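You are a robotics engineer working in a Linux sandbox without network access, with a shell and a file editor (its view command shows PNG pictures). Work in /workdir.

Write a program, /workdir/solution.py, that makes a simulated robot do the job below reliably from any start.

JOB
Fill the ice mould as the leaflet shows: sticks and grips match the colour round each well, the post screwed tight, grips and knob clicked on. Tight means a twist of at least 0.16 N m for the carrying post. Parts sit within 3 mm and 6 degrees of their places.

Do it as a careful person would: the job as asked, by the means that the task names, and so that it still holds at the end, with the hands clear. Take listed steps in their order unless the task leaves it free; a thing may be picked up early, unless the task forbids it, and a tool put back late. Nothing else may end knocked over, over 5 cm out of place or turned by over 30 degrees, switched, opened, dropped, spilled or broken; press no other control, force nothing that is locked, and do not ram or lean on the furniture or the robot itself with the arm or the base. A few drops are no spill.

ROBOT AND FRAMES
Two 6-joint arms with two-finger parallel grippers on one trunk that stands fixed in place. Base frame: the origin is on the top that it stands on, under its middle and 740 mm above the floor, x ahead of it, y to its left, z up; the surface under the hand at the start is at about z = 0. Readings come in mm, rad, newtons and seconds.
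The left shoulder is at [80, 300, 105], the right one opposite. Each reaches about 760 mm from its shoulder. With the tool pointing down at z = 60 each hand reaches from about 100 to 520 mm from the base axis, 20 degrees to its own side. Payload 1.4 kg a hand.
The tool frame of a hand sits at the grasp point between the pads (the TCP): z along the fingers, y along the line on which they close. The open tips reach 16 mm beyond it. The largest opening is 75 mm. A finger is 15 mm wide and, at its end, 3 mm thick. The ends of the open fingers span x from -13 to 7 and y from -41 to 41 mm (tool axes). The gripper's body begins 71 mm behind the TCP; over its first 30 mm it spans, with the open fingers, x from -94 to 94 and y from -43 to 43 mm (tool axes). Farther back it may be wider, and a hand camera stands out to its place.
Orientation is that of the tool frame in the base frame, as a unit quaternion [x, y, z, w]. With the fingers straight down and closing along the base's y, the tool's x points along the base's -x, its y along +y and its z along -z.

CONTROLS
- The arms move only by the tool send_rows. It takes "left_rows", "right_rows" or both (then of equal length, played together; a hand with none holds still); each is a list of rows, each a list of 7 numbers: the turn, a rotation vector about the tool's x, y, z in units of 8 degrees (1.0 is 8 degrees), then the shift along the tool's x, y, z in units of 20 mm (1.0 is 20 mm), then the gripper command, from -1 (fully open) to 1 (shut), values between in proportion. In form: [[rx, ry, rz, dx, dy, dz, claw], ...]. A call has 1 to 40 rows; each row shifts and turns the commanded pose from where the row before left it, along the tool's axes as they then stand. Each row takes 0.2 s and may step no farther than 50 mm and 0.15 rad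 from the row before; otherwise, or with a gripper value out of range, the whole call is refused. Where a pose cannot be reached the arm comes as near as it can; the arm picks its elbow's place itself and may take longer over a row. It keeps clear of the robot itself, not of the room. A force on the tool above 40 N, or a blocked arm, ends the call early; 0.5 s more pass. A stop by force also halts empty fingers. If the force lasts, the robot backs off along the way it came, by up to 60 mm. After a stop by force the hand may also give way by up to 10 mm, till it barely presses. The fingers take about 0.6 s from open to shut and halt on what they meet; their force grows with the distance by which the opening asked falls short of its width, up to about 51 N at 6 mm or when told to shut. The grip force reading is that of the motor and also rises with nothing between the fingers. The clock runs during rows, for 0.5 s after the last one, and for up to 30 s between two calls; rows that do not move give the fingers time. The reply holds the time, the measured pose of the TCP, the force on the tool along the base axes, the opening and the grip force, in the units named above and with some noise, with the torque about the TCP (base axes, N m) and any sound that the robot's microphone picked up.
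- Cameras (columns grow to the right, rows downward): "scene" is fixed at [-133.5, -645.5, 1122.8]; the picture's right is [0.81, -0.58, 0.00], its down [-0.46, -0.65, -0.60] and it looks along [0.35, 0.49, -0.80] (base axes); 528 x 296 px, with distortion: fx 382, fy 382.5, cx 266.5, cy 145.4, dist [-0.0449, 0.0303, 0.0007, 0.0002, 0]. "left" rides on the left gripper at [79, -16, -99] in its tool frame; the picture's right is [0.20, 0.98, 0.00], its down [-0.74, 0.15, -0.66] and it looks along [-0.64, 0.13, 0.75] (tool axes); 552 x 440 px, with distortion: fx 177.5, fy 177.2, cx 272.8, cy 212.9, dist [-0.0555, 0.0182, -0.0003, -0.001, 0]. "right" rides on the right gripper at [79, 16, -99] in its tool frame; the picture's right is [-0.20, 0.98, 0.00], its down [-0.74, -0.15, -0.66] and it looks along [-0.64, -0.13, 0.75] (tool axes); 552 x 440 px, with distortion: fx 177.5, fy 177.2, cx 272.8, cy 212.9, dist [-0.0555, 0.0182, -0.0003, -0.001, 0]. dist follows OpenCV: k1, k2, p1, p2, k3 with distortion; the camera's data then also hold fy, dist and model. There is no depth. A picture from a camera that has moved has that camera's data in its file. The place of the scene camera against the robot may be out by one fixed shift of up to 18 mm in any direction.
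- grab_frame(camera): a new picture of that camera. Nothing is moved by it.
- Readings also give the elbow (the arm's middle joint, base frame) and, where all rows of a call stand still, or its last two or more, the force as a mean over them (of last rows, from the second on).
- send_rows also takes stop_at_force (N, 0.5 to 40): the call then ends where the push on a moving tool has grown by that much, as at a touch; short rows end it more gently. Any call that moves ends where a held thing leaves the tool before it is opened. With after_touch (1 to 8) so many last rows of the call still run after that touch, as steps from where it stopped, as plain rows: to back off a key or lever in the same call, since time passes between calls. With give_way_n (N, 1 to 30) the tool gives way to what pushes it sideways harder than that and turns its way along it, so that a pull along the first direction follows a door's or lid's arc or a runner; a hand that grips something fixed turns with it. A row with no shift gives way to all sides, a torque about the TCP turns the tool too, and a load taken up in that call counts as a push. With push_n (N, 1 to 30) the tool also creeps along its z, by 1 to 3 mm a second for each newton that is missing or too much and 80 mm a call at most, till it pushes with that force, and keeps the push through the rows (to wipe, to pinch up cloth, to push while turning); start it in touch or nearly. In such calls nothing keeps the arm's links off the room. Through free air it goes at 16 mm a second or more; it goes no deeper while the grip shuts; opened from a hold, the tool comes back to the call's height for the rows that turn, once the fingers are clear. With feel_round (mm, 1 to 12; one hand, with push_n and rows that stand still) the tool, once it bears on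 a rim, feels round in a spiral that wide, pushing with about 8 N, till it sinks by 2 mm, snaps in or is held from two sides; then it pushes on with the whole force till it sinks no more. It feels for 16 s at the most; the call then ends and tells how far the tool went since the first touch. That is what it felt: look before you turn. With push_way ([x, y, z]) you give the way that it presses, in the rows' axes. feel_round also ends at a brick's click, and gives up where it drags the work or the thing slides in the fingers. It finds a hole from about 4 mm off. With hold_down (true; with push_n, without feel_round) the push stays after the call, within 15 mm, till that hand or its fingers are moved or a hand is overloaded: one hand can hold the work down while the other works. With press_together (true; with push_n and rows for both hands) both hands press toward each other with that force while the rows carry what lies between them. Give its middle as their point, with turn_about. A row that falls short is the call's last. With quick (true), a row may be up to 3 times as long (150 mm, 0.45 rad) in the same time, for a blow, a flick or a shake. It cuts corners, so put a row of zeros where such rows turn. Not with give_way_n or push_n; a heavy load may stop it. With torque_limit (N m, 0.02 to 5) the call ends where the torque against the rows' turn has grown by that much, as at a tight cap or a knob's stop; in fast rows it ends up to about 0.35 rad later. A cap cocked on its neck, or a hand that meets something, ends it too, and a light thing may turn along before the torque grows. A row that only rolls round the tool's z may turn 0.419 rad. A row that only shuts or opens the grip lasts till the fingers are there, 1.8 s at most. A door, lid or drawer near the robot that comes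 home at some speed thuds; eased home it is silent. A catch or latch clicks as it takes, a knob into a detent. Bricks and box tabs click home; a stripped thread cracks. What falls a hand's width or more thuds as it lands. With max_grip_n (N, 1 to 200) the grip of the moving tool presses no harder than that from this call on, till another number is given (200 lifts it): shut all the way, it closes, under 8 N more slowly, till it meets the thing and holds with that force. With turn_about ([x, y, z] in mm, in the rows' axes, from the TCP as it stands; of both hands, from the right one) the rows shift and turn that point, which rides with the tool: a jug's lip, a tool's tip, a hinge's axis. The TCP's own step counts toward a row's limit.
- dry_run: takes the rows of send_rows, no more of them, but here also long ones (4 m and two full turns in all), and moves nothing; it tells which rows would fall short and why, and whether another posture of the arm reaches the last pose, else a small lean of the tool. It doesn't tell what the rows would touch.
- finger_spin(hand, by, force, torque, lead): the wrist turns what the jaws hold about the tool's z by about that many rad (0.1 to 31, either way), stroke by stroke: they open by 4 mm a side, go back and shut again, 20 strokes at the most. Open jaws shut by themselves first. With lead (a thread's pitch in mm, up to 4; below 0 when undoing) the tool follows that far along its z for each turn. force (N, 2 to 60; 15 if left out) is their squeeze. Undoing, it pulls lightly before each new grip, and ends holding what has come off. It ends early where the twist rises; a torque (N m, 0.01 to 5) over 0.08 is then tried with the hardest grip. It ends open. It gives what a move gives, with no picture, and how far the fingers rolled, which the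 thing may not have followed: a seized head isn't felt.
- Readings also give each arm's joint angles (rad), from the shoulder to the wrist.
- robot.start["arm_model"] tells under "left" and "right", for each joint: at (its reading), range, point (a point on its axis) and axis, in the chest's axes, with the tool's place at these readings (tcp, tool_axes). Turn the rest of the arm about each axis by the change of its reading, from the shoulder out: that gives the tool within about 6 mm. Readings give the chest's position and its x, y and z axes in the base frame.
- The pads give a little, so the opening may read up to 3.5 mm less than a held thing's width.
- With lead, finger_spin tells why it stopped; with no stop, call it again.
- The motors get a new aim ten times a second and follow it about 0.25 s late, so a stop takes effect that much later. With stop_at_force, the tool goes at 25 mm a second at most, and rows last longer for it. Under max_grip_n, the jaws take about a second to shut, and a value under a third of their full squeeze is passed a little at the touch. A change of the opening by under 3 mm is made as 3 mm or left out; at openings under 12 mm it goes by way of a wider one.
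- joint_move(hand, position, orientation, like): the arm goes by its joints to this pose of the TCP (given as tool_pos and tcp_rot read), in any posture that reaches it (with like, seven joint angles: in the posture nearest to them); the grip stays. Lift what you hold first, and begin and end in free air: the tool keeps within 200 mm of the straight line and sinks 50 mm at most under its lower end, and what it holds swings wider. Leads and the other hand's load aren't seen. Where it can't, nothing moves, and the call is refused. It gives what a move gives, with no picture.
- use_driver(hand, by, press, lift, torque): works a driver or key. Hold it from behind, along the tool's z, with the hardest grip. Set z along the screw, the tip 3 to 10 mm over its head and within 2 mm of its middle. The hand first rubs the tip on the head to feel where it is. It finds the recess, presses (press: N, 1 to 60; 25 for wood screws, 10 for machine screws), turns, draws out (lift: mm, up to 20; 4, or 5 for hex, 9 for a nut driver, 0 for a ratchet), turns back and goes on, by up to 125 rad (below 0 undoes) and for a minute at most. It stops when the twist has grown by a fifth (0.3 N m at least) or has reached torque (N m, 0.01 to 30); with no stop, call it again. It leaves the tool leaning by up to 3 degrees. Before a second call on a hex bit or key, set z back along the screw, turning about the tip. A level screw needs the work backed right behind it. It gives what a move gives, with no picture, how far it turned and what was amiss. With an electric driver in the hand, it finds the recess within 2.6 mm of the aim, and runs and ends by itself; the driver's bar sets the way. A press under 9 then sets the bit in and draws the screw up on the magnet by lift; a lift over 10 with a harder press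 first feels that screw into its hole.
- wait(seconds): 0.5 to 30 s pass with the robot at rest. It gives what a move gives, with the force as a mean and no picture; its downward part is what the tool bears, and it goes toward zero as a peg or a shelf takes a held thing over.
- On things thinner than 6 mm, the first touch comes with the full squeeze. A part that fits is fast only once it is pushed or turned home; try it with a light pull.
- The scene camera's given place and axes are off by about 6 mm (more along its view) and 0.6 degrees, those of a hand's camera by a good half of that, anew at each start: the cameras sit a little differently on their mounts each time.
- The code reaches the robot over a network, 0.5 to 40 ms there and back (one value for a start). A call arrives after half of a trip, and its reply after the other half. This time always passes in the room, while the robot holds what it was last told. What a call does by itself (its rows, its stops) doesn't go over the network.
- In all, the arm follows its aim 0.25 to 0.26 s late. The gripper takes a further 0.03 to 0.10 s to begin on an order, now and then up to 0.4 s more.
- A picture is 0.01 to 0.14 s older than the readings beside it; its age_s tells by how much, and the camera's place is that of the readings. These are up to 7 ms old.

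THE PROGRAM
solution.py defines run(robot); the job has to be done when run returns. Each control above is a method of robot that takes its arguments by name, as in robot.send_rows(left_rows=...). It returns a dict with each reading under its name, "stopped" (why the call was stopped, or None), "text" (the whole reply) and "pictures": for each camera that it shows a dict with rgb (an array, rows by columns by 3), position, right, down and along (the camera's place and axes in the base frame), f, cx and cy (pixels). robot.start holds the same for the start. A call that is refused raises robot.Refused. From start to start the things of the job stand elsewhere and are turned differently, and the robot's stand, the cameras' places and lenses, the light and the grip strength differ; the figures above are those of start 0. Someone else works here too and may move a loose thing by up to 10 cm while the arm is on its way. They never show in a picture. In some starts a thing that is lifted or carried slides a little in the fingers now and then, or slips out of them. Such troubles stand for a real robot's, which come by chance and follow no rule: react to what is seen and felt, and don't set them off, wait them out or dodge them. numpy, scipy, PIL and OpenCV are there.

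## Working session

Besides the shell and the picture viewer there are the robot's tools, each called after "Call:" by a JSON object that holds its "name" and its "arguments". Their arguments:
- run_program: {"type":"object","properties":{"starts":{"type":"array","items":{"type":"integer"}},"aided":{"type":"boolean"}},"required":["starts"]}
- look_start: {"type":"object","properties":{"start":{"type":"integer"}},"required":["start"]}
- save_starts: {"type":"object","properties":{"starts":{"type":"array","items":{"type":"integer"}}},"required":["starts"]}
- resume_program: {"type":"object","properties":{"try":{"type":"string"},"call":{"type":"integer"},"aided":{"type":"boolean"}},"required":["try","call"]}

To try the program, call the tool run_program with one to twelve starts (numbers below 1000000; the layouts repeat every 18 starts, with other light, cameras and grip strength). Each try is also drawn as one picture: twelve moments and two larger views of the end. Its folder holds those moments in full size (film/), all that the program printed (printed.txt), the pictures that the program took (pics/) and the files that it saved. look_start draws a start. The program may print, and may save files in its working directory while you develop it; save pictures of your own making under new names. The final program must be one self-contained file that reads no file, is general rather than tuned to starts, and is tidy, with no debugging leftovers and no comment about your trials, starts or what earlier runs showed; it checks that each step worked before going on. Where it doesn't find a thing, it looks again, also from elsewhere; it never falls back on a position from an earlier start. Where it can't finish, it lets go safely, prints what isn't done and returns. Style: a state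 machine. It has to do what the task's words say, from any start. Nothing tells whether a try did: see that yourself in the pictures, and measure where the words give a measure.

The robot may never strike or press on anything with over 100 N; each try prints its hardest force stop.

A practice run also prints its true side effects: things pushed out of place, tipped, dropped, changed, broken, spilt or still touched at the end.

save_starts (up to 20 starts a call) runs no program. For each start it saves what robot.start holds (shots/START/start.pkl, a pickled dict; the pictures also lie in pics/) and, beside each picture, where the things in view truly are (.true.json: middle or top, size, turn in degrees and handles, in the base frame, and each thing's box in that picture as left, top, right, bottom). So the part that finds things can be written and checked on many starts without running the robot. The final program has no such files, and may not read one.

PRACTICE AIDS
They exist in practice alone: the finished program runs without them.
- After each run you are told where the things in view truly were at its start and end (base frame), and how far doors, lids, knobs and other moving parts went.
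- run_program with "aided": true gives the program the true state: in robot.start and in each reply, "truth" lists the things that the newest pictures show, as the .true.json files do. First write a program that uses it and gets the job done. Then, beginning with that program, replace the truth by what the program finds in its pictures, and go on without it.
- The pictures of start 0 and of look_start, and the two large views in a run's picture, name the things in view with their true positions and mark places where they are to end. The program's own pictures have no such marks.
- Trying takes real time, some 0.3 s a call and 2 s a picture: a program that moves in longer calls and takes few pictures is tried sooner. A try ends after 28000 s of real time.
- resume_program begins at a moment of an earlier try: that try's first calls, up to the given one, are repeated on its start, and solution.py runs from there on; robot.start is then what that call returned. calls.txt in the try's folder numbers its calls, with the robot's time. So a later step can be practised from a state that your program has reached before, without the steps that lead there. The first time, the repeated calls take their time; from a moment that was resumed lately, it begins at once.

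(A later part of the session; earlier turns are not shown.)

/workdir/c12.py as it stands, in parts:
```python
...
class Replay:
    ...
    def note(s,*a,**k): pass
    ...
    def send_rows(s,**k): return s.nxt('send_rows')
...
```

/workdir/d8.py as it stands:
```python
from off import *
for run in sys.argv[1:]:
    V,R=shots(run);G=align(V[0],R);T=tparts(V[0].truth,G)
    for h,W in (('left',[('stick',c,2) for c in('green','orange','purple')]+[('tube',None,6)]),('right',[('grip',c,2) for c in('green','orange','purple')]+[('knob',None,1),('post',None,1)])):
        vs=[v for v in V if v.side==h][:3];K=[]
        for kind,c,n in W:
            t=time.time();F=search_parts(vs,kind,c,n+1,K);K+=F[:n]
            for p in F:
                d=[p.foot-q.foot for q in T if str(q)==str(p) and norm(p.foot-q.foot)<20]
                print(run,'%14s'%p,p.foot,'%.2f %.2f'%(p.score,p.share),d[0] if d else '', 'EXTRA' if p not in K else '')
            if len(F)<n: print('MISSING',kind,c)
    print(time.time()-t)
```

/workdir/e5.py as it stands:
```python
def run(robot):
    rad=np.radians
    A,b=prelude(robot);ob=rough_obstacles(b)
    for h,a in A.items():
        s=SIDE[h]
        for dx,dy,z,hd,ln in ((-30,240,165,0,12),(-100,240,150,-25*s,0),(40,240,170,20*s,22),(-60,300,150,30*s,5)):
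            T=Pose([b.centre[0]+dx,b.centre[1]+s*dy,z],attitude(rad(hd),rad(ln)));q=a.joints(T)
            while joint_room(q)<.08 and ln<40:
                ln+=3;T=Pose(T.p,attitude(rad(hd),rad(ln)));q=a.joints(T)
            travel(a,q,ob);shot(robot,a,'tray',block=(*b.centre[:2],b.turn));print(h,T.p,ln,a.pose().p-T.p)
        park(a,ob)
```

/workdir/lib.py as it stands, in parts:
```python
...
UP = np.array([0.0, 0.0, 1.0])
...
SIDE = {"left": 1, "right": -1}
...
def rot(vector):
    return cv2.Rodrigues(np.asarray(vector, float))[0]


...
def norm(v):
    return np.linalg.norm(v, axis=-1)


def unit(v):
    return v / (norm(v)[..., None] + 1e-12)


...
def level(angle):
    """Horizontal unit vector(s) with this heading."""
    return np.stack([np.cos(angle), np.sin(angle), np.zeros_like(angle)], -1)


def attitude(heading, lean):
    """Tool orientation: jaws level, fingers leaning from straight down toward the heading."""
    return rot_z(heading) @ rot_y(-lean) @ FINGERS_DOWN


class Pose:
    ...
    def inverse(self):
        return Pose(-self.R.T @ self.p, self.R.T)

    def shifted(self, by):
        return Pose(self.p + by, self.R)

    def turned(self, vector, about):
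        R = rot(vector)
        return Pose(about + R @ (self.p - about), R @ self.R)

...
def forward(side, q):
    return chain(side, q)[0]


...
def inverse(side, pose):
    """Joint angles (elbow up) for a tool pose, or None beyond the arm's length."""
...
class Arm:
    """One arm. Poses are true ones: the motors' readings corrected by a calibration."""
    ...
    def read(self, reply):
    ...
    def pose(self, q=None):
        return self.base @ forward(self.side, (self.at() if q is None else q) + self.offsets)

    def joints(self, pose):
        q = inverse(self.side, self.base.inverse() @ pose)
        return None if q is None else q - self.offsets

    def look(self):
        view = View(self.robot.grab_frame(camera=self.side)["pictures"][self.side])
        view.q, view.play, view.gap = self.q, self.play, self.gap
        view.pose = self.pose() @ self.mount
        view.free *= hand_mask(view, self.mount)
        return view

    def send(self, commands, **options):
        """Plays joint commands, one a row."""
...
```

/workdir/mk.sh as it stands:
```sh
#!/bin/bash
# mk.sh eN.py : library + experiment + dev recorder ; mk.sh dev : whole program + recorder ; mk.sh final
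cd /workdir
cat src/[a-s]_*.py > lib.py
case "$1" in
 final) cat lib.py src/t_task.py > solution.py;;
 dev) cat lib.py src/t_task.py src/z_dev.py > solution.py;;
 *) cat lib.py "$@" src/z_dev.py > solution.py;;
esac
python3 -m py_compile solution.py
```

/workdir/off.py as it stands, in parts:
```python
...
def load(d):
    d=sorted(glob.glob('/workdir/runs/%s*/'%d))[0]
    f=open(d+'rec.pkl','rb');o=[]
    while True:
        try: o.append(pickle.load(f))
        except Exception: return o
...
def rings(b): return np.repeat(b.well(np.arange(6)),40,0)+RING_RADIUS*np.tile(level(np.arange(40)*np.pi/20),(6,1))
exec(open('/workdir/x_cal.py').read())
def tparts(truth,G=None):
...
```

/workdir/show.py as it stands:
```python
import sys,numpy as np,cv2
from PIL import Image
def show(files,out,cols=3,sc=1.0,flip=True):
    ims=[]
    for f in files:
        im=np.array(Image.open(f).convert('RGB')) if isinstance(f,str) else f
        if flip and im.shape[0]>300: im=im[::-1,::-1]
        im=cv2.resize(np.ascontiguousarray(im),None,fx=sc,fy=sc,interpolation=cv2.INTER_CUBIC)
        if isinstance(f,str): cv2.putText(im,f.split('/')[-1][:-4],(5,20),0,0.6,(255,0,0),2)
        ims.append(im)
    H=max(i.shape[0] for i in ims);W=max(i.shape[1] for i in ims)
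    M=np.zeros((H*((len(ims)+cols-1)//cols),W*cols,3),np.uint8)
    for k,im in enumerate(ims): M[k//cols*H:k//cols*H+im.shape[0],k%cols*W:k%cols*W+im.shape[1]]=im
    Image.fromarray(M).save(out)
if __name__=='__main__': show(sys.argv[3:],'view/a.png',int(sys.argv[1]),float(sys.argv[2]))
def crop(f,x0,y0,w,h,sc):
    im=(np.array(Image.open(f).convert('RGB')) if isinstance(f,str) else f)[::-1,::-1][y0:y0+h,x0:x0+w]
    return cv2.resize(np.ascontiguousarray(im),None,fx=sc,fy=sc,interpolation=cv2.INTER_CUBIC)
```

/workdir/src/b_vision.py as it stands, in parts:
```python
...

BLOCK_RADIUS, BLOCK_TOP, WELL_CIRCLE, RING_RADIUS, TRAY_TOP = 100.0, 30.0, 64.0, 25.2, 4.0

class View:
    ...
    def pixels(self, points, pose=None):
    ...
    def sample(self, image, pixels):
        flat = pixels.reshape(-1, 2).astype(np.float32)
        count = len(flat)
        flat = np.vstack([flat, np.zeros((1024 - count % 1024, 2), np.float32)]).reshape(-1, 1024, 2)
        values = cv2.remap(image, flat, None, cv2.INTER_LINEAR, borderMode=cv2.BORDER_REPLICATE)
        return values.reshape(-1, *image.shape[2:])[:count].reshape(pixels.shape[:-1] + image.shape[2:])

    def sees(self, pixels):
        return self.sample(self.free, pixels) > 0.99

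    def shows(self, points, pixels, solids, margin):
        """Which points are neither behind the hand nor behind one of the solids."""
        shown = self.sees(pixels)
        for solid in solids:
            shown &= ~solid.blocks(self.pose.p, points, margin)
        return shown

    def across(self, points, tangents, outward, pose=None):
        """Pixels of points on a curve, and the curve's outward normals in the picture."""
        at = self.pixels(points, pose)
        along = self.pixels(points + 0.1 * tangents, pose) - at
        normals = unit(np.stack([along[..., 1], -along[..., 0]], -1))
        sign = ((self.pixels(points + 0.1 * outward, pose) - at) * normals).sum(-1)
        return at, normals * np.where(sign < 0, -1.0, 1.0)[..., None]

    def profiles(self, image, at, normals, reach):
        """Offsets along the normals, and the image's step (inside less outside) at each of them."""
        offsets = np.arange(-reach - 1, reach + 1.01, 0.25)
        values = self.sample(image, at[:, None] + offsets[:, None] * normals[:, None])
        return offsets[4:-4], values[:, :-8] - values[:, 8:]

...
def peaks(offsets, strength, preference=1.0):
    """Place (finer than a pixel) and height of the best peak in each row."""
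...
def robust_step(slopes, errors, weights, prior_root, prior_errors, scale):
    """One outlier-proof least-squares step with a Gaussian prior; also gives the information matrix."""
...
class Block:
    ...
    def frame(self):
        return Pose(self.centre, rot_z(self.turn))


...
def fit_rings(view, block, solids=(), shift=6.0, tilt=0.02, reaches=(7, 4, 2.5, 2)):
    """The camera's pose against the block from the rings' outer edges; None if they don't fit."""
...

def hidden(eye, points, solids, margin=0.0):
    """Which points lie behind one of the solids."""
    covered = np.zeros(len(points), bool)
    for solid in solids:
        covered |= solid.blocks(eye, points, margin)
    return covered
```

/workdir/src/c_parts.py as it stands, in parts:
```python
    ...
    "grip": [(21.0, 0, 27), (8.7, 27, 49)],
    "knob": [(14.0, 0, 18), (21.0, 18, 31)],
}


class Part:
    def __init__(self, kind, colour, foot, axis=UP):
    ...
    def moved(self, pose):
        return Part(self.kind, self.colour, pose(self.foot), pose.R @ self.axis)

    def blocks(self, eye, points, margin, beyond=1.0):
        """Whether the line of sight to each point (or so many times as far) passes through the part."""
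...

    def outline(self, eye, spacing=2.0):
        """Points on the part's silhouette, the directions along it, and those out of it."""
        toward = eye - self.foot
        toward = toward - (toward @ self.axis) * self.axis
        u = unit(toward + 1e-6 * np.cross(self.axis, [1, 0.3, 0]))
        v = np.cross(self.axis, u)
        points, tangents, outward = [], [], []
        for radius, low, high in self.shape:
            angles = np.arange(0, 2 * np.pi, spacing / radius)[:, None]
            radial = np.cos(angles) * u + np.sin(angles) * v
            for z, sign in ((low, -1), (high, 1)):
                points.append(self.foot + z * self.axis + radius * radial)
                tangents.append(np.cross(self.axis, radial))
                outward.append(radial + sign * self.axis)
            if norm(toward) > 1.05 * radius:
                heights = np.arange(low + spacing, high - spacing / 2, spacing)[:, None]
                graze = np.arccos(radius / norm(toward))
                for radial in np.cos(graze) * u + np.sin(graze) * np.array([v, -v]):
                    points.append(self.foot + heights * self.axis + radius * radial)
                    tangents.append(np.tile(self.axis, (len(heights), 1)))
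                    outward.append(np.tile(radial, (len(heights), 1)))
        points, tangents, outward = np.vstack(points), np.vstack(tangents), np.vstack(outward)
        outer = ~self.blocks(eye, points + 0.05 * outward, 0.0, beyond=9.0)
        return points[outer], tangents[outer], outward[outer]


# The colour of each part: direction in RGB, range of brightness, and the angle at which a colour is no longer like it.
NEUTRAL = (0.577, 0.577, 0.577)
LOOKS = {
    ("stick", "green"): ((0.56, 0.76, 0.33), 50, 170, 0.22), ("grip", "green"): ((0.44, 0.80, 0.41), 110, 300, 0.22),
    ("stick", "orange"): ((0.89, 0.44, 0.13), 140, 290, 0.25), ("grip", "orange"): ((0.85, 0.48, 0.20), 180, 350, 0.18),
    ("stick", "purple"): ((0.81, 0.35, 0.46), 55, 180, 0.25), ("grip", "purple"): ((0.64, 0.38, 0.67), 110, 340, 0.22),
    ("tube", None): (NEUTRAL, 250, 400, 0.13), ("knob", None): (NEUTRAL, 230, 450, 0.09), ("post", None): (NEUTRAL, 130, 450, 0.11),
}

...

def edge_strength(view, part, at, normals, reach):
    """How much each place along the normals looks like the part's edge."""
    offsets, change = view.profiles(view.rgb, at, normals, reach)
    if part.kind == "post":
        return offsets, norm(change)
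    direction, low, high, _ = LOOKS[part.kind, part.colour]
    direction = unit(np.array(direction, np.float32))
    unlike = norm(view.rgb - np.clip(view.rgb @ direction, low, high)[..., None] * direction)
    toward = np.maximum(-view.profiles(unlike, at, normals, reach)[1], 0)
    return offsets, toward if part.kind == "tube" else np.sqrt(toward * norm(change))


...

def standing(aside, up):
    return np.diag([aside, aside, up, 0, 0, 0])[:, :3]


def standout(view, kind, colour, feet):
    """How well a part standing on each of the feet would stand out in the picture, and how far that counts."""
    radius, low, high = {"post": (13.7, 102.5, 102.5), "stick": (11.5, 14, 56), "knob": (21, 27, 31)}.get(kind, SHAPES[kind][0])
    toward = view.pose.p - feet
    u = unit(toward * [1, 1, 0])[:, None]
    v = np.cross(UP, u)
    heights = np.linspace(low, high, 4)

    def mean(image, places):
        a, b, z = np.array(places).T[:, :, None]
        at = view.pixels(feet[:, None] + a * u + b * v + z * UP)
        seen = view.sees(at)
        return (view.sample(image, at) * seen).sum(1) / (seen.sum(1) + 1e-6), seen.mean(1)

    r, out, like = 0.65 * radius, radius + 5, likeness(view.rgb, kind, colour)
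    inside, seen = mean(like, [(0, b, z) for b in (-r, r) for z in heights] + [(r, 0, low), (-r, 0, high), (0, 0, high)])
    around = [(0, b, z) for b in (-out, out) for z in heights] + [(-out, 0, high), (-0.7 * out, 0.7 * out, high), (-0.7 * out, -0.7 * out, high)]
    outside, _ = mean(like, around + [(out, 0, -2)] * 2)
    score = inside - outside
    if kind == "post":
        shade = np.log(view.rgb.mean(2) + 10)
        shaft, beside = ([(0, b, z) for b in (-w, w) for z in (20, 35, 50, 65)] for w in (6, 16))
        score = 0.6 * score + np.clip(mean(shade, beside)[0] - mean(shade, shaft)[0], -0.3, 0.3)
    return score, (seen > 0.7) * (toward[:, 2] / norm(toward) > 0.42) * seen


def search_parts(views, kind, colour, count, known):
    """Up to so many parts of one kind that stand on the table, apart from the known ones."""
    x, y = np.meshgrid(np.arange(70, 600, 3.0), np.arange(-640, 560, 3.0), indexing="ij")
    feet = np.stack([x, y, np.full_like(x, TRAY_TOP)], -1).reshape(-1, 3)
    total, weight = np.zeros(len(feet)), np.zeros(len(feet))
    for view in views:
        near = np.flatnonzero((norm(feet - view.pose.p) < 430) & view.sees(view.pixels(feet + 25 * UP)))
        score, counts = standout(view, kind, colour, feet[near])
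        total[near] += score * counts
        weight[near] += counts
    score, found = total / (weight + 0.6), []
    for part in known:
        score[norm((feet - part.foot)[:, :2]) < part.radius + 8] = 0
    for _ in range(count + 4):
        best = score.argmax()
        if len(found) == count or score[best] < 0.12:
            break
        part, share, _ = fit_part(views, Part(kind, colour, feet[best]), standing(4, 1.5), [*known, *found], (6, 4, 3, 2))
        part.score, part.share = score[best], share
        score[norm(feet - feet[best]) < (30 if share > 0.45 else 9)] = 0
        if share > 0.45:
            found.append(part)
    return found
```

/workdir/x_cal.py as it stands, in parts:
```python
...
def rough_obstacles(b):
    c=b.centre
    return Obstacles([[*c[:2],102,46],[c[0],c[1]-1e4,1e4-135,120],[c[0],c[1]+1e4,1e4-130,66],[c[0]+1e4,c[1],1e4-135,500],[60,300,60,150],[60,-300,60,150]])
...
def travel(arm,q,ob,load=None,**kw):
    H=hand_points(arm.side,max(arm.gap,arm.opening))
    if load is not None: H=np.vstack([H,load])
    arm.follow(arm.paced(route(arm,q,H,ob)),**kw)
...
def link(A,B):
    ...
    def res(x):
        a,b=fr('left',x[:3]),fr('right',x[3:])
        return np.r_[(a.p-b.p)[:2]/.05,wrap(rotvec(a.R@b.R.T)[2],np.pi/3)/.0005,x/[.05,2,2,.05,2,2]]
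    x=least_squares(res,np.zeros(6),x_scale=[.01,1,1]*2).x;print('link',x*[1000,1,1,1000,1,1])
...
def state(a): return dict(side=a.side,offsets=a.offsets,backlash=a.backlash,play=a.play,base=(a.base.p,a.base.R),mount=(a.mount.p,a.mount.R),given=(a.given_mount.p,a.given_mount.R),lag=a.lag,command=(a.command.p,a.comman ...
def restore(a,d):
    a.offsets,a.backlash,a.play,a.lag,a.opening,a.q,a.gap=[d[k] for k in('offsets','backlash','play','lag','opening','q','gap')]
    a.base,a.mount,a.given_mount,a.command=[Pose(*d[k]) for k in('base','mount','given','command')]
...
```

View /workdir/view/a.png

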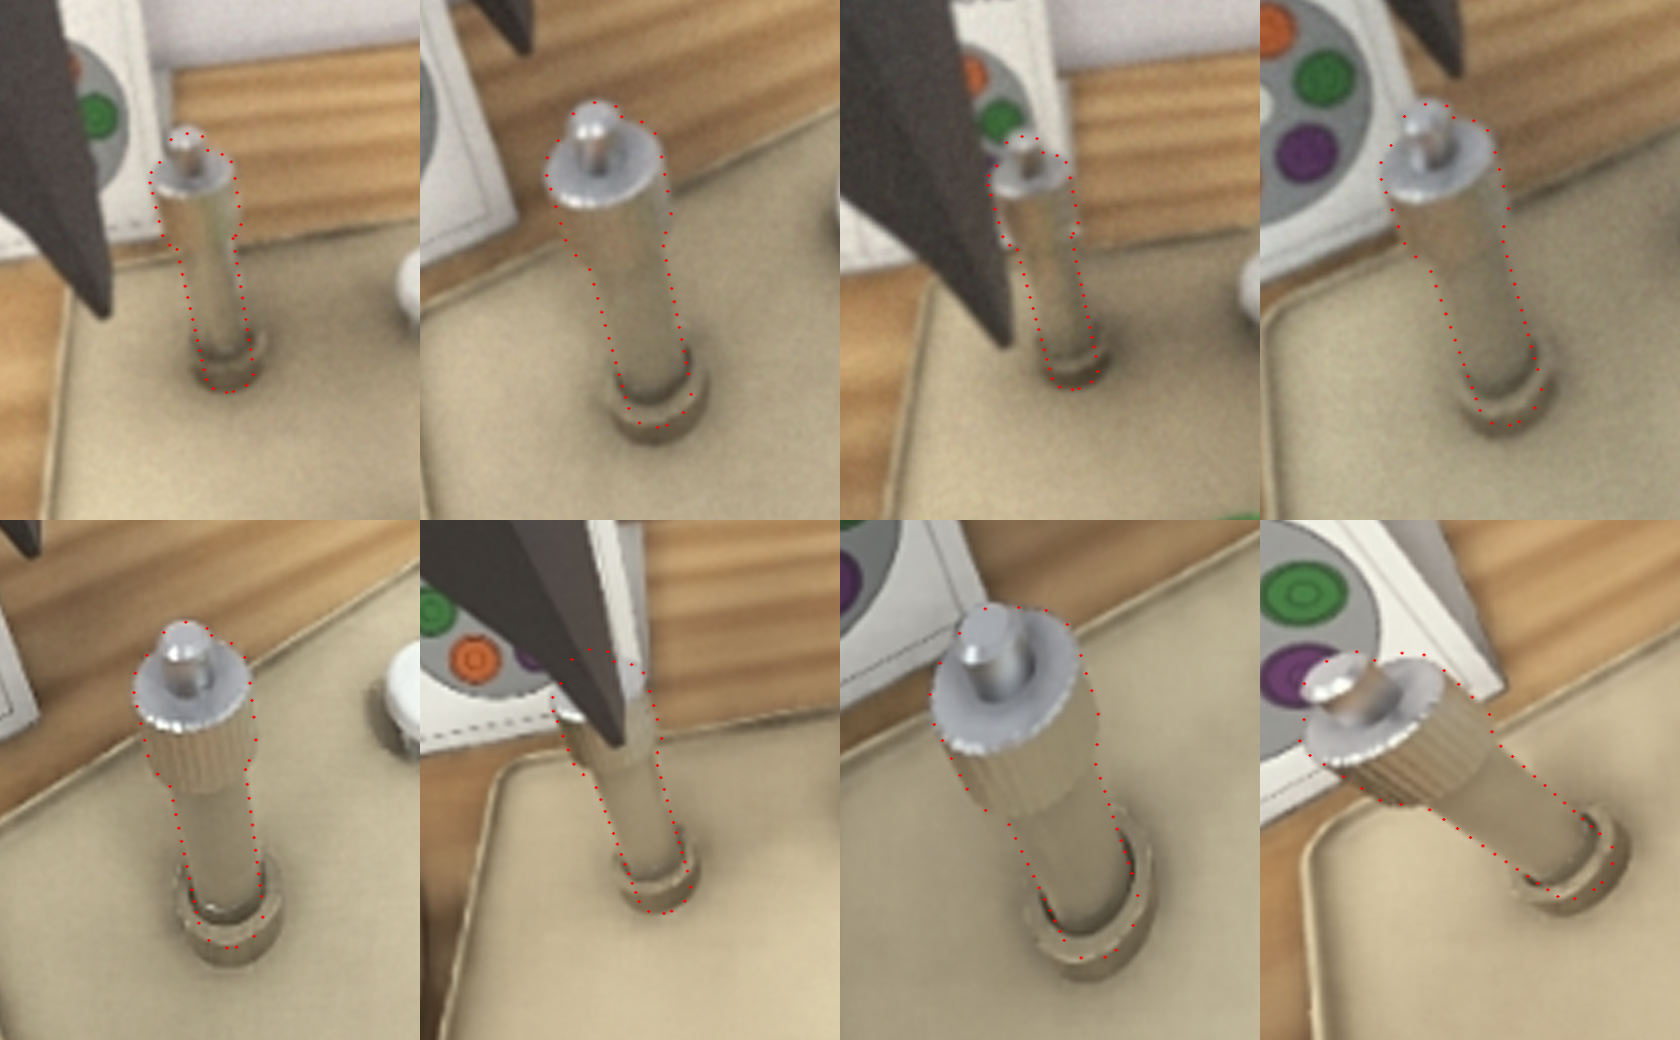

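```bash
cd /workdir && python3 - <<'E'
s=open('src/c_parts.py').read()
a=s.index('    def outline(');b=s.index('# The colour of each part')
s=s[:a]+'''    def outline(self, eye, spacing=2.0):
        """Points on the part's silhouette, the directions along it, and those out of it."""
        toward = eye - self.foot
        toward = toward - (toward @ self.axis) * self.axis
        pieces = []
        for radius, low, high in self.shape:
            pieces += [self.circle(radius, low, -1, spacing), self.circle(radius, high, 1, spacing)]
            if norm(toward) > 1.05 * radius:
                heights = np.arange(low + spacing, high - spacing / 2, spacing)[:, None]
                for graze in np.arccos(radius / norm(toward)) * np.array([1, -1]):
                    radial = rot(graze * self.axis) @ unit(toward)
                    pieces.append(np.broadcast_arrays(self.foot + heights * self.axis + radius * radial, self.axis, radial))
        edge = np.concatenate(pieces, 1)
        return edge[:, ~self.blocks(eye, edge[0] + 0.05 * edge[2], 0.0, beyond=9.0)]

    def circle(self, radius, height, facing, spacing):
        u = unit(np.cross(self.axis, [0.8, 0.5, 0.3]))
        angles = np.arange(0, 2 * np.pi, spacing / radius)[:, None]
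        radial = np.cos(angles) * u + np.sin(angles) * np.cross(self.axis, u)
        return np.array([self.foot + height * self.axis + radius * radial, np.cross(self.axis, radial), radial + facing * self.axis])

    def edges(self, eye, sunk):
        """The edges to be looked for, each with the way in which it shows; the lowest so many mm are out of sight."""
        outline = self.outline(eye)
        heights = (outline[0] - self.foot) @ self.axis
        if self.kind not in TOP_EDGES:
            return [("colour", outline[:, heights > sunk])]
        style, radius, height = TOP_EDGES[self.kind]
        top = self.circle(radius, height, 0, 1.5)
        return [("plain" if self.kind == "post" else "colour", outline[:, (heights > sunk) & (abs(heights - height) > 0.1)]),
                (style, top[:, ~self.blocks(eye, top[0] + 0.1 * self.axis, 0.0)])]


'''+s[b:]
s=s.replace('''    "knob": [(14.0, 0, 18), (21.0, 18, 31)],
}
''','''    "knob": [(14.0, 0, 18), (21.0, 18, 31)],
}
TOP_EDGES = {"post": ("plain", 13.7, 102.5), "tube": ("ridge", 15.7, 50), "stick": ("plain", 11.5, 60)}
COLLAR = {"post": 18, "stick": 12}
''')
a=s.index('def edge_strength');b=s.index('def standing')
s=s[:a]+'''def edge_strength(view, part, style, at, normals, reach):
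    """How much each place along the normals looks like the part's edge; 1 is just enough."""
    offsets, change = view.profiles(view.rgb, at, normals, reach)
    if style == "plain":
        return offsets, norm(change) / 10
    if style == "ridge":
        blue = cv2.GaussianBlur(np.ascontiguousarray(view.rgb[..., 2]), (0, 0), 0.7)
        inner, middle, outer = (view.sample(blue, at[:, None] + (offsets[:, None] + d) * normals[:, None]) for d in (-3, 0, 3))
        return offsets, np.sqrt(np.maximum(middle - inner, 0) * np.maximum(middle - outer, 0)) / 4
    direction, low, high, _ = LOOKS[part.kind, part.colour]
    direction = unit(np.array(direction, np.float32))
    unlike = norm(view.rgb - np.clip(view.rgb @ direction, low, high)[..., None] * direction)
    toward = np.maximum(-view.profiles(unlike, at, normals, reach)[1], 0)
    return offsets, toward / 4 if part.kind == "tube" else np.sqrt(toward * norm(change)) / 12


class Fit:
    """A part moved onto its edges in a picture.

    The columns of spread are the likely moves: shifts of the part's middle and turns about it.
    shown is the share of its edges that is in view, agreed the share of those that fits."""

    def __init__(self, view, part, spread, others=(), sunk=-1.0, reaches=(5, 3, 2)):
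        self.part, self.shown, self.agreed, self.covariance = part, 0.0, 0.0, spread @ spread.T
        middle, total = part.foot + part.axis * part.height / 2, np.zeros(spread.shape[1] + 1)

        def motion(x):
            move = spread @ x[:-1]
            return Pose(np.zeros(3), np.eye(3)).turned(move[3:], middle).shifted(move[:3])

        for reach in reaches:
            now, rows, count = motion(total), [], 0
            for style, (points, tangents, outward) in part.moved(now).edges(view.pose.p, sunk):
                at, normals = view.across(points, tangents, outward)
                shown = view.shows(points, at, others, 2.0)
                count += len(shown)
                if not shown.any():
                    continue
                points, at, normals = now.inverse()(points[shown]), at[shown], normals[shown]
                offsets, strength = edge_strength(view, part, style, at, normals, reach)
                errors, height = peaks(offsets, strength, np.exp(-(offsets / reach) ** 2 / 2))
                slopes = [((view.pixels(motion(total + 1e-3 * e)(points)) - at) * normals).sum(1) / 1e-3
                          for e in np.eye(len(total))[:-1]]
                swell = 0.0 if style == "ridge" else 0.25
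                rows += list(np.column_stack([errors - swell * total[-1], height > 1, *slopes, np.full(len(at), swell)]))
            if len(rows) < 15:
                return
            rows = np.array(rows)
            errors, found, slopes = rows[:, 0], rows[:, 1], rows[:, 2:]
            step, information = robust_step(slopes, errors, found / 0.8 ** 2, np.eye(len(total)), -total, max(reach / 2, 1.0))
            total += step
        self.part, self.shown = part.moved(motion(total)), len(rows) / count
        self.agreed = np.mean(found * (abs(errors - slopes @ step) < 0.9))
        self.covariance = spread @ np.linalg.inv(information)[:-1, :-1] @ spread.T


'''+s[b:]
a=s.index("        part, share, _ = fit_part")
s=s[:a]+'''        fits = [Fit(view, Part(kind, colour, feet[best]), standing(4, 1.5), [*known, *found], COLLAR.get(kind, -1), (7, 5, 3, 2))
                for view in views if steep(view, feet[best])]
        weights = np.array([fit.shown ** 3 / norm(fit.covariance.diagonal()) ** 0.25 for fit in fits]) + 1e-9
        agreed = weights @ [fit.agreed for fit in fits] / weights.sum() if fits else 0.0
        good = agreed > 0.55 and max(fit.shown for fit in fits) > 0.6
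        top = score[best]
        score[norm(feet - feet[best]) < (32 if good else 10)] = 0
        if good:
            weights *= [fit.agreed ** 4 for fit in fits]
            found.append(Part(kind, colour, weights @ [fit.part.foot for fit in fits] / weights.sum()))
            found[-1].score, found[-1].share = top, agreed
    return found

'''
s=s.replace('''    return score, (seen > 0.7) * (toward[:, 2] / norm(toward) > 0.42) * seen
''','''    return score, (seen > 0.7) * seen


def steep(view, feet):
    """Whether the camera looks down on these places steeply enough to tell things apart."""
    toward = view.pose.p - feet
    return (toward[..., 2] > 0.62 * norm(toward)) & view.sees(view.pixels(feet + 25 * UP))
''')
s=s.replace("np.flatnonzero((norm(feet - view.pose.p) < 430) & view.sees(view.pixels(feet + 25 * UP)))","np.flatnonzero(steep(view, feet))")
s=s.replace('''    toward = view.pose.p - feet
    u = unit(toward * [1, 1, 0])[:, None]''','''    u = unit((view.pose.p - feet) * [1, 1, 0])[:, None]''')
open('src/c_parts.py','w').write(s)
s=open('src/b_vision.py').read()
s=s.replace("100.0, 30.0, 64.0, 25.2, 4.0","100.0, 30.0, 63.7, 25.1, 4.0")
s=s[:s.index("def hidden(")].rstrip()+"\n\n"
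open('src/b_vision.py','w').write(s)
s=open('x_cal.py').read()
s=s.replace("x/[.05,2,2,.05,2,2]","x/[.02,8,8,.02,8,8]")
open('x_cal.py','w').write(s)
E
./mk.sh x_cal.py e5.py; python3 d8.py 008_start16 008_start2 008_start0 008_start8
```

```text
008_start16    green stick [475.31 349.67   4.59] 0.51 0.82 [4.79 2.96 0.59] 
008_start16    green stick [403.24 201.68   2.9 ] 0.46 0.80 [ 2.32  1.16 -1.1 ] 
008_start16   orange stick [414.91 354.68   3.08] 0.68 0.93 [ 4.4   4.13 -0.92] 
008_start16   orange stick [463.7  197.74   3.  ] 0.65 0.81 [ 2.76  1.05 -1.  ] 
008_start16   purple stick [471.11 273.87   3.01] 0.64 0.93 [ 5.38  2.17 -0.99] 
008_start16   purple stick [410.16 278.5    2.97] 0.60 0.89 [ 4.44  2.97 -1.03] 
008_start16           tube [338.43 359.78   2.42] 0.64 0.97 [ 2.93  4.44 -1.58] 
008_start16           tube [276.79 363.17   3.95] 0.54 0.83 [ 0.3   4.99 -0.05] 
008_start16           tube [332.99 283.24   2.14] 0.49 0.92 [ 1.29  2.91 -1.86] 
008_start16           tube [327.33 207.09   2.14] 0.44 0.88 [ 0.42  1.77 -1.86] 
008_start16           tube [270.95 287.22   3.31] 0.35 0.89 [-0.74  3.06 -0.69] 
MISSING tube None
008_start16     green grip [ 346.02 -265.64    4.03] 0.81 0.85 [-2.2  -2.01  0.03] 
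008_start16     green grip [ 285.15 -266.03    4.3 ] 0.76 0.82  
008_start16    orange grip [ 286.04 -342.13    4.48] 0.72 0.86  
008_start16    orange grip [ 344.85 -189.66    3.96] 0.70 0.92  
008_start16    purple grip [ 346.75 -341.78    3.4 ] 0.80 0.81  
008_start16    purple grip [ 284.41 -189.75    3.97] 0.68 0.87  
008_start16           knob [ 467.4  -309.92    3.57] 0.76 0.76 [-0.94 -2.62 -0.43] 
008_start16           post [ 462.39 -214.07    4.29] 0.48 0.69 [-4.69 -1.77  0.29] 
0.347545862197876
008_start2    green stick [352.76 195.11   4.38] 0.57 0.87 [0.15 2.51 0.38] 
008_start2    green stick [296.13  42.53   2.63] 0.36 0.73 [-0.29  1.39 -1.37] 
008_start2   orange stick [356.25  43.63   3.12] 0.64 0.91 [-0.15  0.98 -0.88] 
008_start2   orange stick [292.96 195.25   3.14] 0.63 0.96 [ 0.33  4.17 -0.86] 
008_start2   purple stick [294.68 118.65   3.12] 0.63 0.85 [ 0.16  2.54 -0.88] 
008_start2   purple stick [355.34 119.58   2.9 ] 0.60 0.94 [ 0.83  1.95 -1.1 ] 
008_start2           tube [216.99 193.9    2.2 ] 0.53 0.96 [-0.67  4.71 -1.8 ] 
008_start2           tube [218.5  117.16   2.45] 0.42 0.86 [-1.05  2.94 -1.55] 
008_start2           tube [219.99  40.68   2.06] 0.40 0.89 [-1.46  1.45 -1.94] 
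MISSING tube None
008_start2     green grip [ 234.27 -426.9     4.46] 0.75 0.88  
008_start2     green grip [ 172.63 -425.4     4.08] 0.61 0.85  
008_start2    orange grip [ 235.26 -351.14    4.15] 0.61 0.85  
008_start2    orange grip [ 171.77 -501.93    4.31] 0.37 0.94 [-2.28 -1.8   0.31] 
008_start2    purple grip [ 233.68 -503.05    4.22] 0.76 0.91  
008_start2    purple grip [ 173.18 -349.72    4.2 ] 0.62 0.82  
008_start2           knob [ 355.27 -474.33    3.56] 0.77 0.92 [ 0.88 -2.76 -0.44] 
008_start2           post [ 352.91 -378.83    3.32] 0.39 0.84 [-2.08 -2.31 -0.68] 
0.3152618408203125
008_start0    green stick [392.66 183.62   4.03] 0.45 0.76 [-0.69  0.71  0.03] 
008_start0    green stick [456.76 336.02   4.75] 0.37 0.88 [2.34 3.55 0.75] 
008_start0   orange stick [396.39 336.63   3.8 ] 0.66 0.94 [ 1.96  3.72 -0.2 ] 
008_start0   orange stick [453.37 183.45   3.61] 0.48 0.94 [ 0.02  0.97 -0.39] 
008_start0   purple stick [456.94 259.55   3.26] 0.54 0.93 [ 3.06  2.07 -0.74] 
008_start0   purple stick [396.43 260.54   3.08] 0.54 0.91 [ 2.54  2.64 -0.92] 
008_start0           tube [321.04 337.77   0.9 ] 0.67 0.83 [ 1.61  4.32 -3.1 ] 
008_start0           tube [259.33 337.43   2.47] 0.58 0.82 [-0.1   3.56 -1.53] 
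008_start0           tube [319.64 261.06   2.25] 0.51 0.85 [ 0.75  2.62 -1.75] 
008_start0           tube [319.06 183.76   1.43] 0.50 0.76 [ 0.71  0.31 -2.57] 
008_start0           tube [258.39 260.71   2.48] 0.39 0.79 [-0.5   1.84 -1.52] 
008_start0           tube [257.74 184.51   1.93] 0.39 0.84 [-0.62  0.63 -2.07] 
008_start0     green grip [ 315.57 -261.67    3.72] 0.80 0.87 [-0.6  -2.12 -0.28] 
008_start0     green grip [ 254.78 -260.56    4.14] 0.76 0.84  
008_start0    orange grip [ 253.78 -336.65    4.38] 0.72 0.84  
008_start0    orange grip [ 316.37 -185.53    3.68] 0.69 0.89  
008_start0    purple grip [ 314.51 -337.45    3.51] 0.79 0.83  
008_start0    purple grip [ 255.59 -184.24    4.05] 0.76 0.88  
008_start0           knob [ 435.92 -308.62    3.57] 0.75 0.79 [ 0.08 -2.21 -0.43] 
008_start0           post [ 433.77 -212.94    4.27] 0.36 0.75 [-3.75 -1.53  0.27] 
0.3329312801361084
008_start8    green stick [458.17 195.72   4.04] 0.56 0.75 [ 0.47 -0.22  0.04] 
008_start8    green stick [399.28  44.11   3.82] 0.56 0.87 [-2.45 -0.28 -0.18] 
008_start8   orange stick [398.2  195.22   2.84] 0.68 0.90 [ 0.47  0.88 -1.16] 
008_start8   orange stick [458.44  46.15   4.1 ] 0.64 0.83 [-3.27  0.15  0.1 ] 
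008_start8   purple stick [459.52 120.54   2.95] 0.61 0.92 [-0.19 -0.43 -1.05] 
008_start8   purple stick [399.32 119.28   3.14] 0.55 0.88 [-0.41 -0.09 -0.86] 
008_start8           tube [322.26 193.7    1.84] 0.56 0.83 [-0.49  1.37 -2.16] 
008_start8           tube [323.83 117.61   1.41] 0.45 0.90 [-0.92  0.24 -2.59] 
008_start8           tube [325.55  41.97   1.89] 0.44 0.81 [-1.21 -0.42 -2.11] 
008_start8           tube [264.27  40.61   1.51] 0.35 0.86 [-2.51 -0.17 -2.49] 
MISSING tube None
008_start8     green grip [ 341.39 -409.88    4.24] 0.78 0.83 [-0.42 -1.51  0.24] 
008_start8     green grip [ 280.94 -415.16    4.48] 0.73 0.86  
008_start8    orange grip [ 334.12 -333.95    4.25] 0.70 0.89  
008_start8    orange grip [ 287.48 -491.45    4.85] 0.50 0.82  
008_start8    purple grip [ 348.17 -486.31    3.87] 0.75 0.82  
008_start8    purple grip [ 273.69 -339.21    4.57] 0.62 0.91  
008_start8           knob [ 465.21 -445.54    3.63] 0.76 0.88 [-0.54 -3.47 -0.37] 
008_start8           post [ 453.35 -348.38    4.54] 0.45 0.83 [-3.86 -1.12  0.54] 
0.3185908794403076
```

```bash
cd /workdir && head -5 runs/008_start0/calls.txt; cat >> x_cal.py <<'E'
def checkpoint(robot,A,b,**kw):
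    robot.note('cal',arms={h:state(a) for h,a in A.items()},block=(*b.centre[:2],b.turn),n=robot.n+getattr(robot,'n0',0),**kw);print('CHECKPOINT',robot.n+getattr(robot,'n0',0))
def resume(robot,run,n=None):
    import pickle,glob
    f=open(sorted(glob.glob('/workdir/runs/%s*/rec.pkl'%run))[0],'rb');N=[];first=pickle.load(f)[2]
    while True:
        try: x=pickle.load(f)
        except Exception: break
        if x[:2]==('note','cal') and n in (None,x[2]['n']): N.append(x[2])
    d=N[-1];A={}
    for h in SIDE:
        a=A[h]=Arm.__new__(Arm);a.robot,a.side=robot,h;restore(a,d['arms'][h])
    robot.n0=d['n'];robot.saved=d
    return A,Block(*d['block'])
def reblock(a,b,solids=(),v=None):
    v=v or a.look();f=fit_rings(v,b,solids,shift=4,tilt=.01,reaches=(7,4,2.5,2))
    return v,v.pose@f[0].inverse()@b.frame()
def say(a,tag=''):
    print(tag,'p',a.pose().p,'dq',(inverse(a.side,a.command)-a.q)*1000,'F',a.force,'T',np.array(a.reply[a.side+'_torque']),'gap %.1f'%a.gap,a.reply[a.side+'_finger_force'])
E
python3 - <<'E'
import sys;sys.path.insert(0,'/workdir')
from off import *
print([(r['n']) for n,k,r in load('008_start0') if n=='note' and k=='cal'])
E
sed -n '36,42p' runs/008_start0/calls.txt
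cat > e6.py <<'E'
def run(robot):
    rad=np.radians
    A,b=resume(robot,'008_start0');ob=rough_obstacles(b);a=A['right']
    az=np.arctan2(b.centre[1]+300,b.centre[0]-60)
    for hd,ln in ((az,25),(az+.7,30)):
        R=attitude(hd,rad(ln));spot=b.centre-30*level(az)
        a.opening=0
        travel(a,a.joints(Pose(spot+UP*60,R)),ob);a.move(Pose(spot+UP*24,R));say(a,'hover')
        for z in list(range(20,-40,-4)):
            a.send([inverse('right',a.command.shifted(-4*UP))]*3);say(a,z);robot.note('push',q=a.q,qc=inverse('right',a.command),r={k:v for k,v in a.reply.items() if k.startswith('right')})
            if abs(a.force[2])>26: break
        for k in range(4):
            a.send([inverse('right',a.command.shifted(6*UP))]*3);say(a,'up');robot.note('push',q=a.q,qc=inverse('right',a.command),r={k:v for k,v in a.reply.items() if k.startswith('right')})
        a.move(Pose(spot+UP*60,R))
    R=attitude(az,rad(25));a.move(Pose(spot+UP*24,R));say(a,'hover');down=(R.T@-UP).tolist()
    print(robot.dry_run(right_rows=[[0,0,0,0,0,0,1]])['text'])
    r=robot.send_rows(right_rows=[[0,0,0,0,0,0,1]]*4,push_n=10,push_way=down);a.read(r);print(r['text']);say(a,'push_n')
    r=robot.send_rows(right_rows=[[0,0,0,0,0,0,1]]*3);a.read(r);say(a,'still')
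    print(robot.dry_run(right_rows=[[0,0,0,0,0,0,1]])['text'])
    r=robot.send_rows(right_rows=[[0,0,0,*(-np.array(down)*.5),1]]*3+[[0,0,0,0,0,0,1]]);a.read(r);say(a,'up30')
    r=robot.send_rows(right_rows=[[0,0,0,*(np.array(down)*.25),1]]*12,stop_at_force=8);a.read(r);print(r['text']);say(a,'stop')
    r=robot.send_rows(right_rows=[[0,0,0,0,0,0,1]]*3);a.read(r);say(a,'still')
    r=robot.send_rows(right_rows=[[0,0,0,*(-np.array(down)*.5),1]]*3+[[0,0,0,0,0,0,1]]);a.read(r);say(a,'up30')
    T=forward('right',a.joints(Pose(spot+UP*70,R)))
    r=robot.joint_move(hand='right',position=T.p.tolist(),orientation=Rotation.from_matrix(T.R).as_quat().tolist());a.read(r);a.command=T;say(a,'joint_move');print(r['text'])
    for d in (1,-1,1):
        a.send([inverse('right',T)+d*.06]*3);say(a,'exc')
E
./mk.sh x_cal.py e6.py
```

```text
1 2.8 s send_rows
2 5.5 s send_rows
3 8.9 s send_rows
4 8.9 s grab_frame
5 12.4 s send_rows
[36]
36 72.6 s send_rows
37 75.0 s send_rows
38 75.0 s grab_frame
39 77.4 s send_rows
40 77.4 s grab_frame
41 81.1 s send_rows
42 81.1 s grab_frame
```

```bash
cd /workdir && ls && cat mk.sh && wc -l src/*.py x_cal.py e6.py && cat e6.py
```

```text
__pycache__
c1.py
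c10.py
c11.py
c12.py
c13.py
c2.py
c3.py
c4.py
c5.py
c6.py
c7.py
c8.py
c9.py
c9g.py
cal8.pkl
d1.py
d10.py
d2.py
d3.py
d4.py
d5.py
d6.py
d7.py
d8.py
d9.py
devlib.py
e1.py
e2.py
e3.py
e4.py
e5.py
e6.py
f1.py
fing.pkl
kin.py
kin0.py
lib.py
mk.sh
mont.py
off.py
pics
poses5.pkl
poses7.pkl
runs
shots
show.py
solution.py
src
start0
view
vis0.py
x_cal.py
#!/bin/bash
# mk.sh eN.py : library + experiment + dev recorder ; mk.sh dev : whole program + recorder ; mk.sh final
cd /workdir
cat src/[a-s]_*.py > lib.py
case "$1" in
 final) cat lib.py src/t_task.py > solution.py;;
 dev) cat lib.py src/t_task.py src/z_dev.py > solution.py;;
 *) cat lib.py "$@" src/z_dev.py > solution.py;;
esac
python3 -m py_compile solution.py
  141 src/a_geom.py
  154 src/b_vision.py
  216 src/c_parts.py
   68 src/d_hand.py
  157 src/e_arm.py
   67 src/f_plan.py
   26 src/z_dev.py
   96 x_cal.py
   27 e6.py
  952 total
def run(robot):
    rad=np.radians
    A,b=resume(robot,'008_start0');ob=rough_obstacles(b);a=A['right']
    az=np.arctan2(b.centre[1]+300,b.centre[0]-60)
    for hd,ln in ((az,25),(az+.7,30)):
        R=attitude(hd,rad(ln));spot=b.centre-30*level(az)
        a.opening=0
        travel(a,a.joints(Pose(spot+UP*60,R)),ob);a.move(Pose(spot+UP*24,R));say(a,'hover')
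        for z in list(range(20,-40,-4)):
            a.send([inverse('right',a.command.shifted(-4*UP))]*3);say(a,z);robot.note('push',q=a.q,qc=inverse('right',a.command),r={k:v for k,v in a.reply.items() if k.startswith('right')})
            if abs(a.force[2])>26: break
        for k in range(4):
            a.send([inverse('right',a.command.shifted(6*UP))]*3);say(a,'up');robot.note('push',q=a.q,qc=inverse('right',a.command),r={k:v for k,v in a.reply.items() if k.startswith('right')})
        a.move(Pose(spot+UP*60,R))
    R=attitude(az,rad(25));a.move(Pose(spot+UP*24,R));say(a,'hover');down=(R.T@-UP).tolist()
    print(robot.dry_run(right_rows=[[0,0,0,0,0,0,1]])['text'])
    r=robot.send_rows(right_rows=[[0,0,0,0,0,0,1]]*4,push_n=10,push_way=down);a.read(r);print(r['text']);say(a,'push_n')
    r=robot.send_rows(right_rows=[[0,0,0,0,0,0,1]]*3);a.read(r);say(a,'still')
    print(robot.dry_run(right_rows=[[0,0,0,0,0,0,1]])['text'])
    r=robot.send_rows(right_rows=[[0,0,0,*(-np.array(down)*.5),1]]*3+[[0,0,0,0,0,0,1]]);a.read(r);say(a,'up30')
    r=robot.send_rows(right_rows=[[0,0,0,*(np.array(down)*.25),1]]*12,stop_at_force=8);a.read(r);print(r['text']);say(a,'stop')
    r=robot.send_rows(right_rows=[[0,0,0,0,0,0,1]]*3);a.read(r);say(a,'still')
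    r=robot.send_rows(right_rows=[[0,0,0,*(-np.array(down)*.5),1]]*3+[[0,0,0,0,0,0,1]]);a.read(r);say(a,'up30')
    T=forward('right',a.joints(Pose(spot+UP*70,R)))
    r=robot.joint_move(hand='right',position=T.p.tolist(),orientation=Rotation.from_matrix(T.R).as_quat().tolist());a.read(r);a.command=T;say(a,'joint_move');print(r['text'])
    for d in (1,-1,1):
        a.send([inverse('right',T)+d*.06]*3);say(a,'exc')
```

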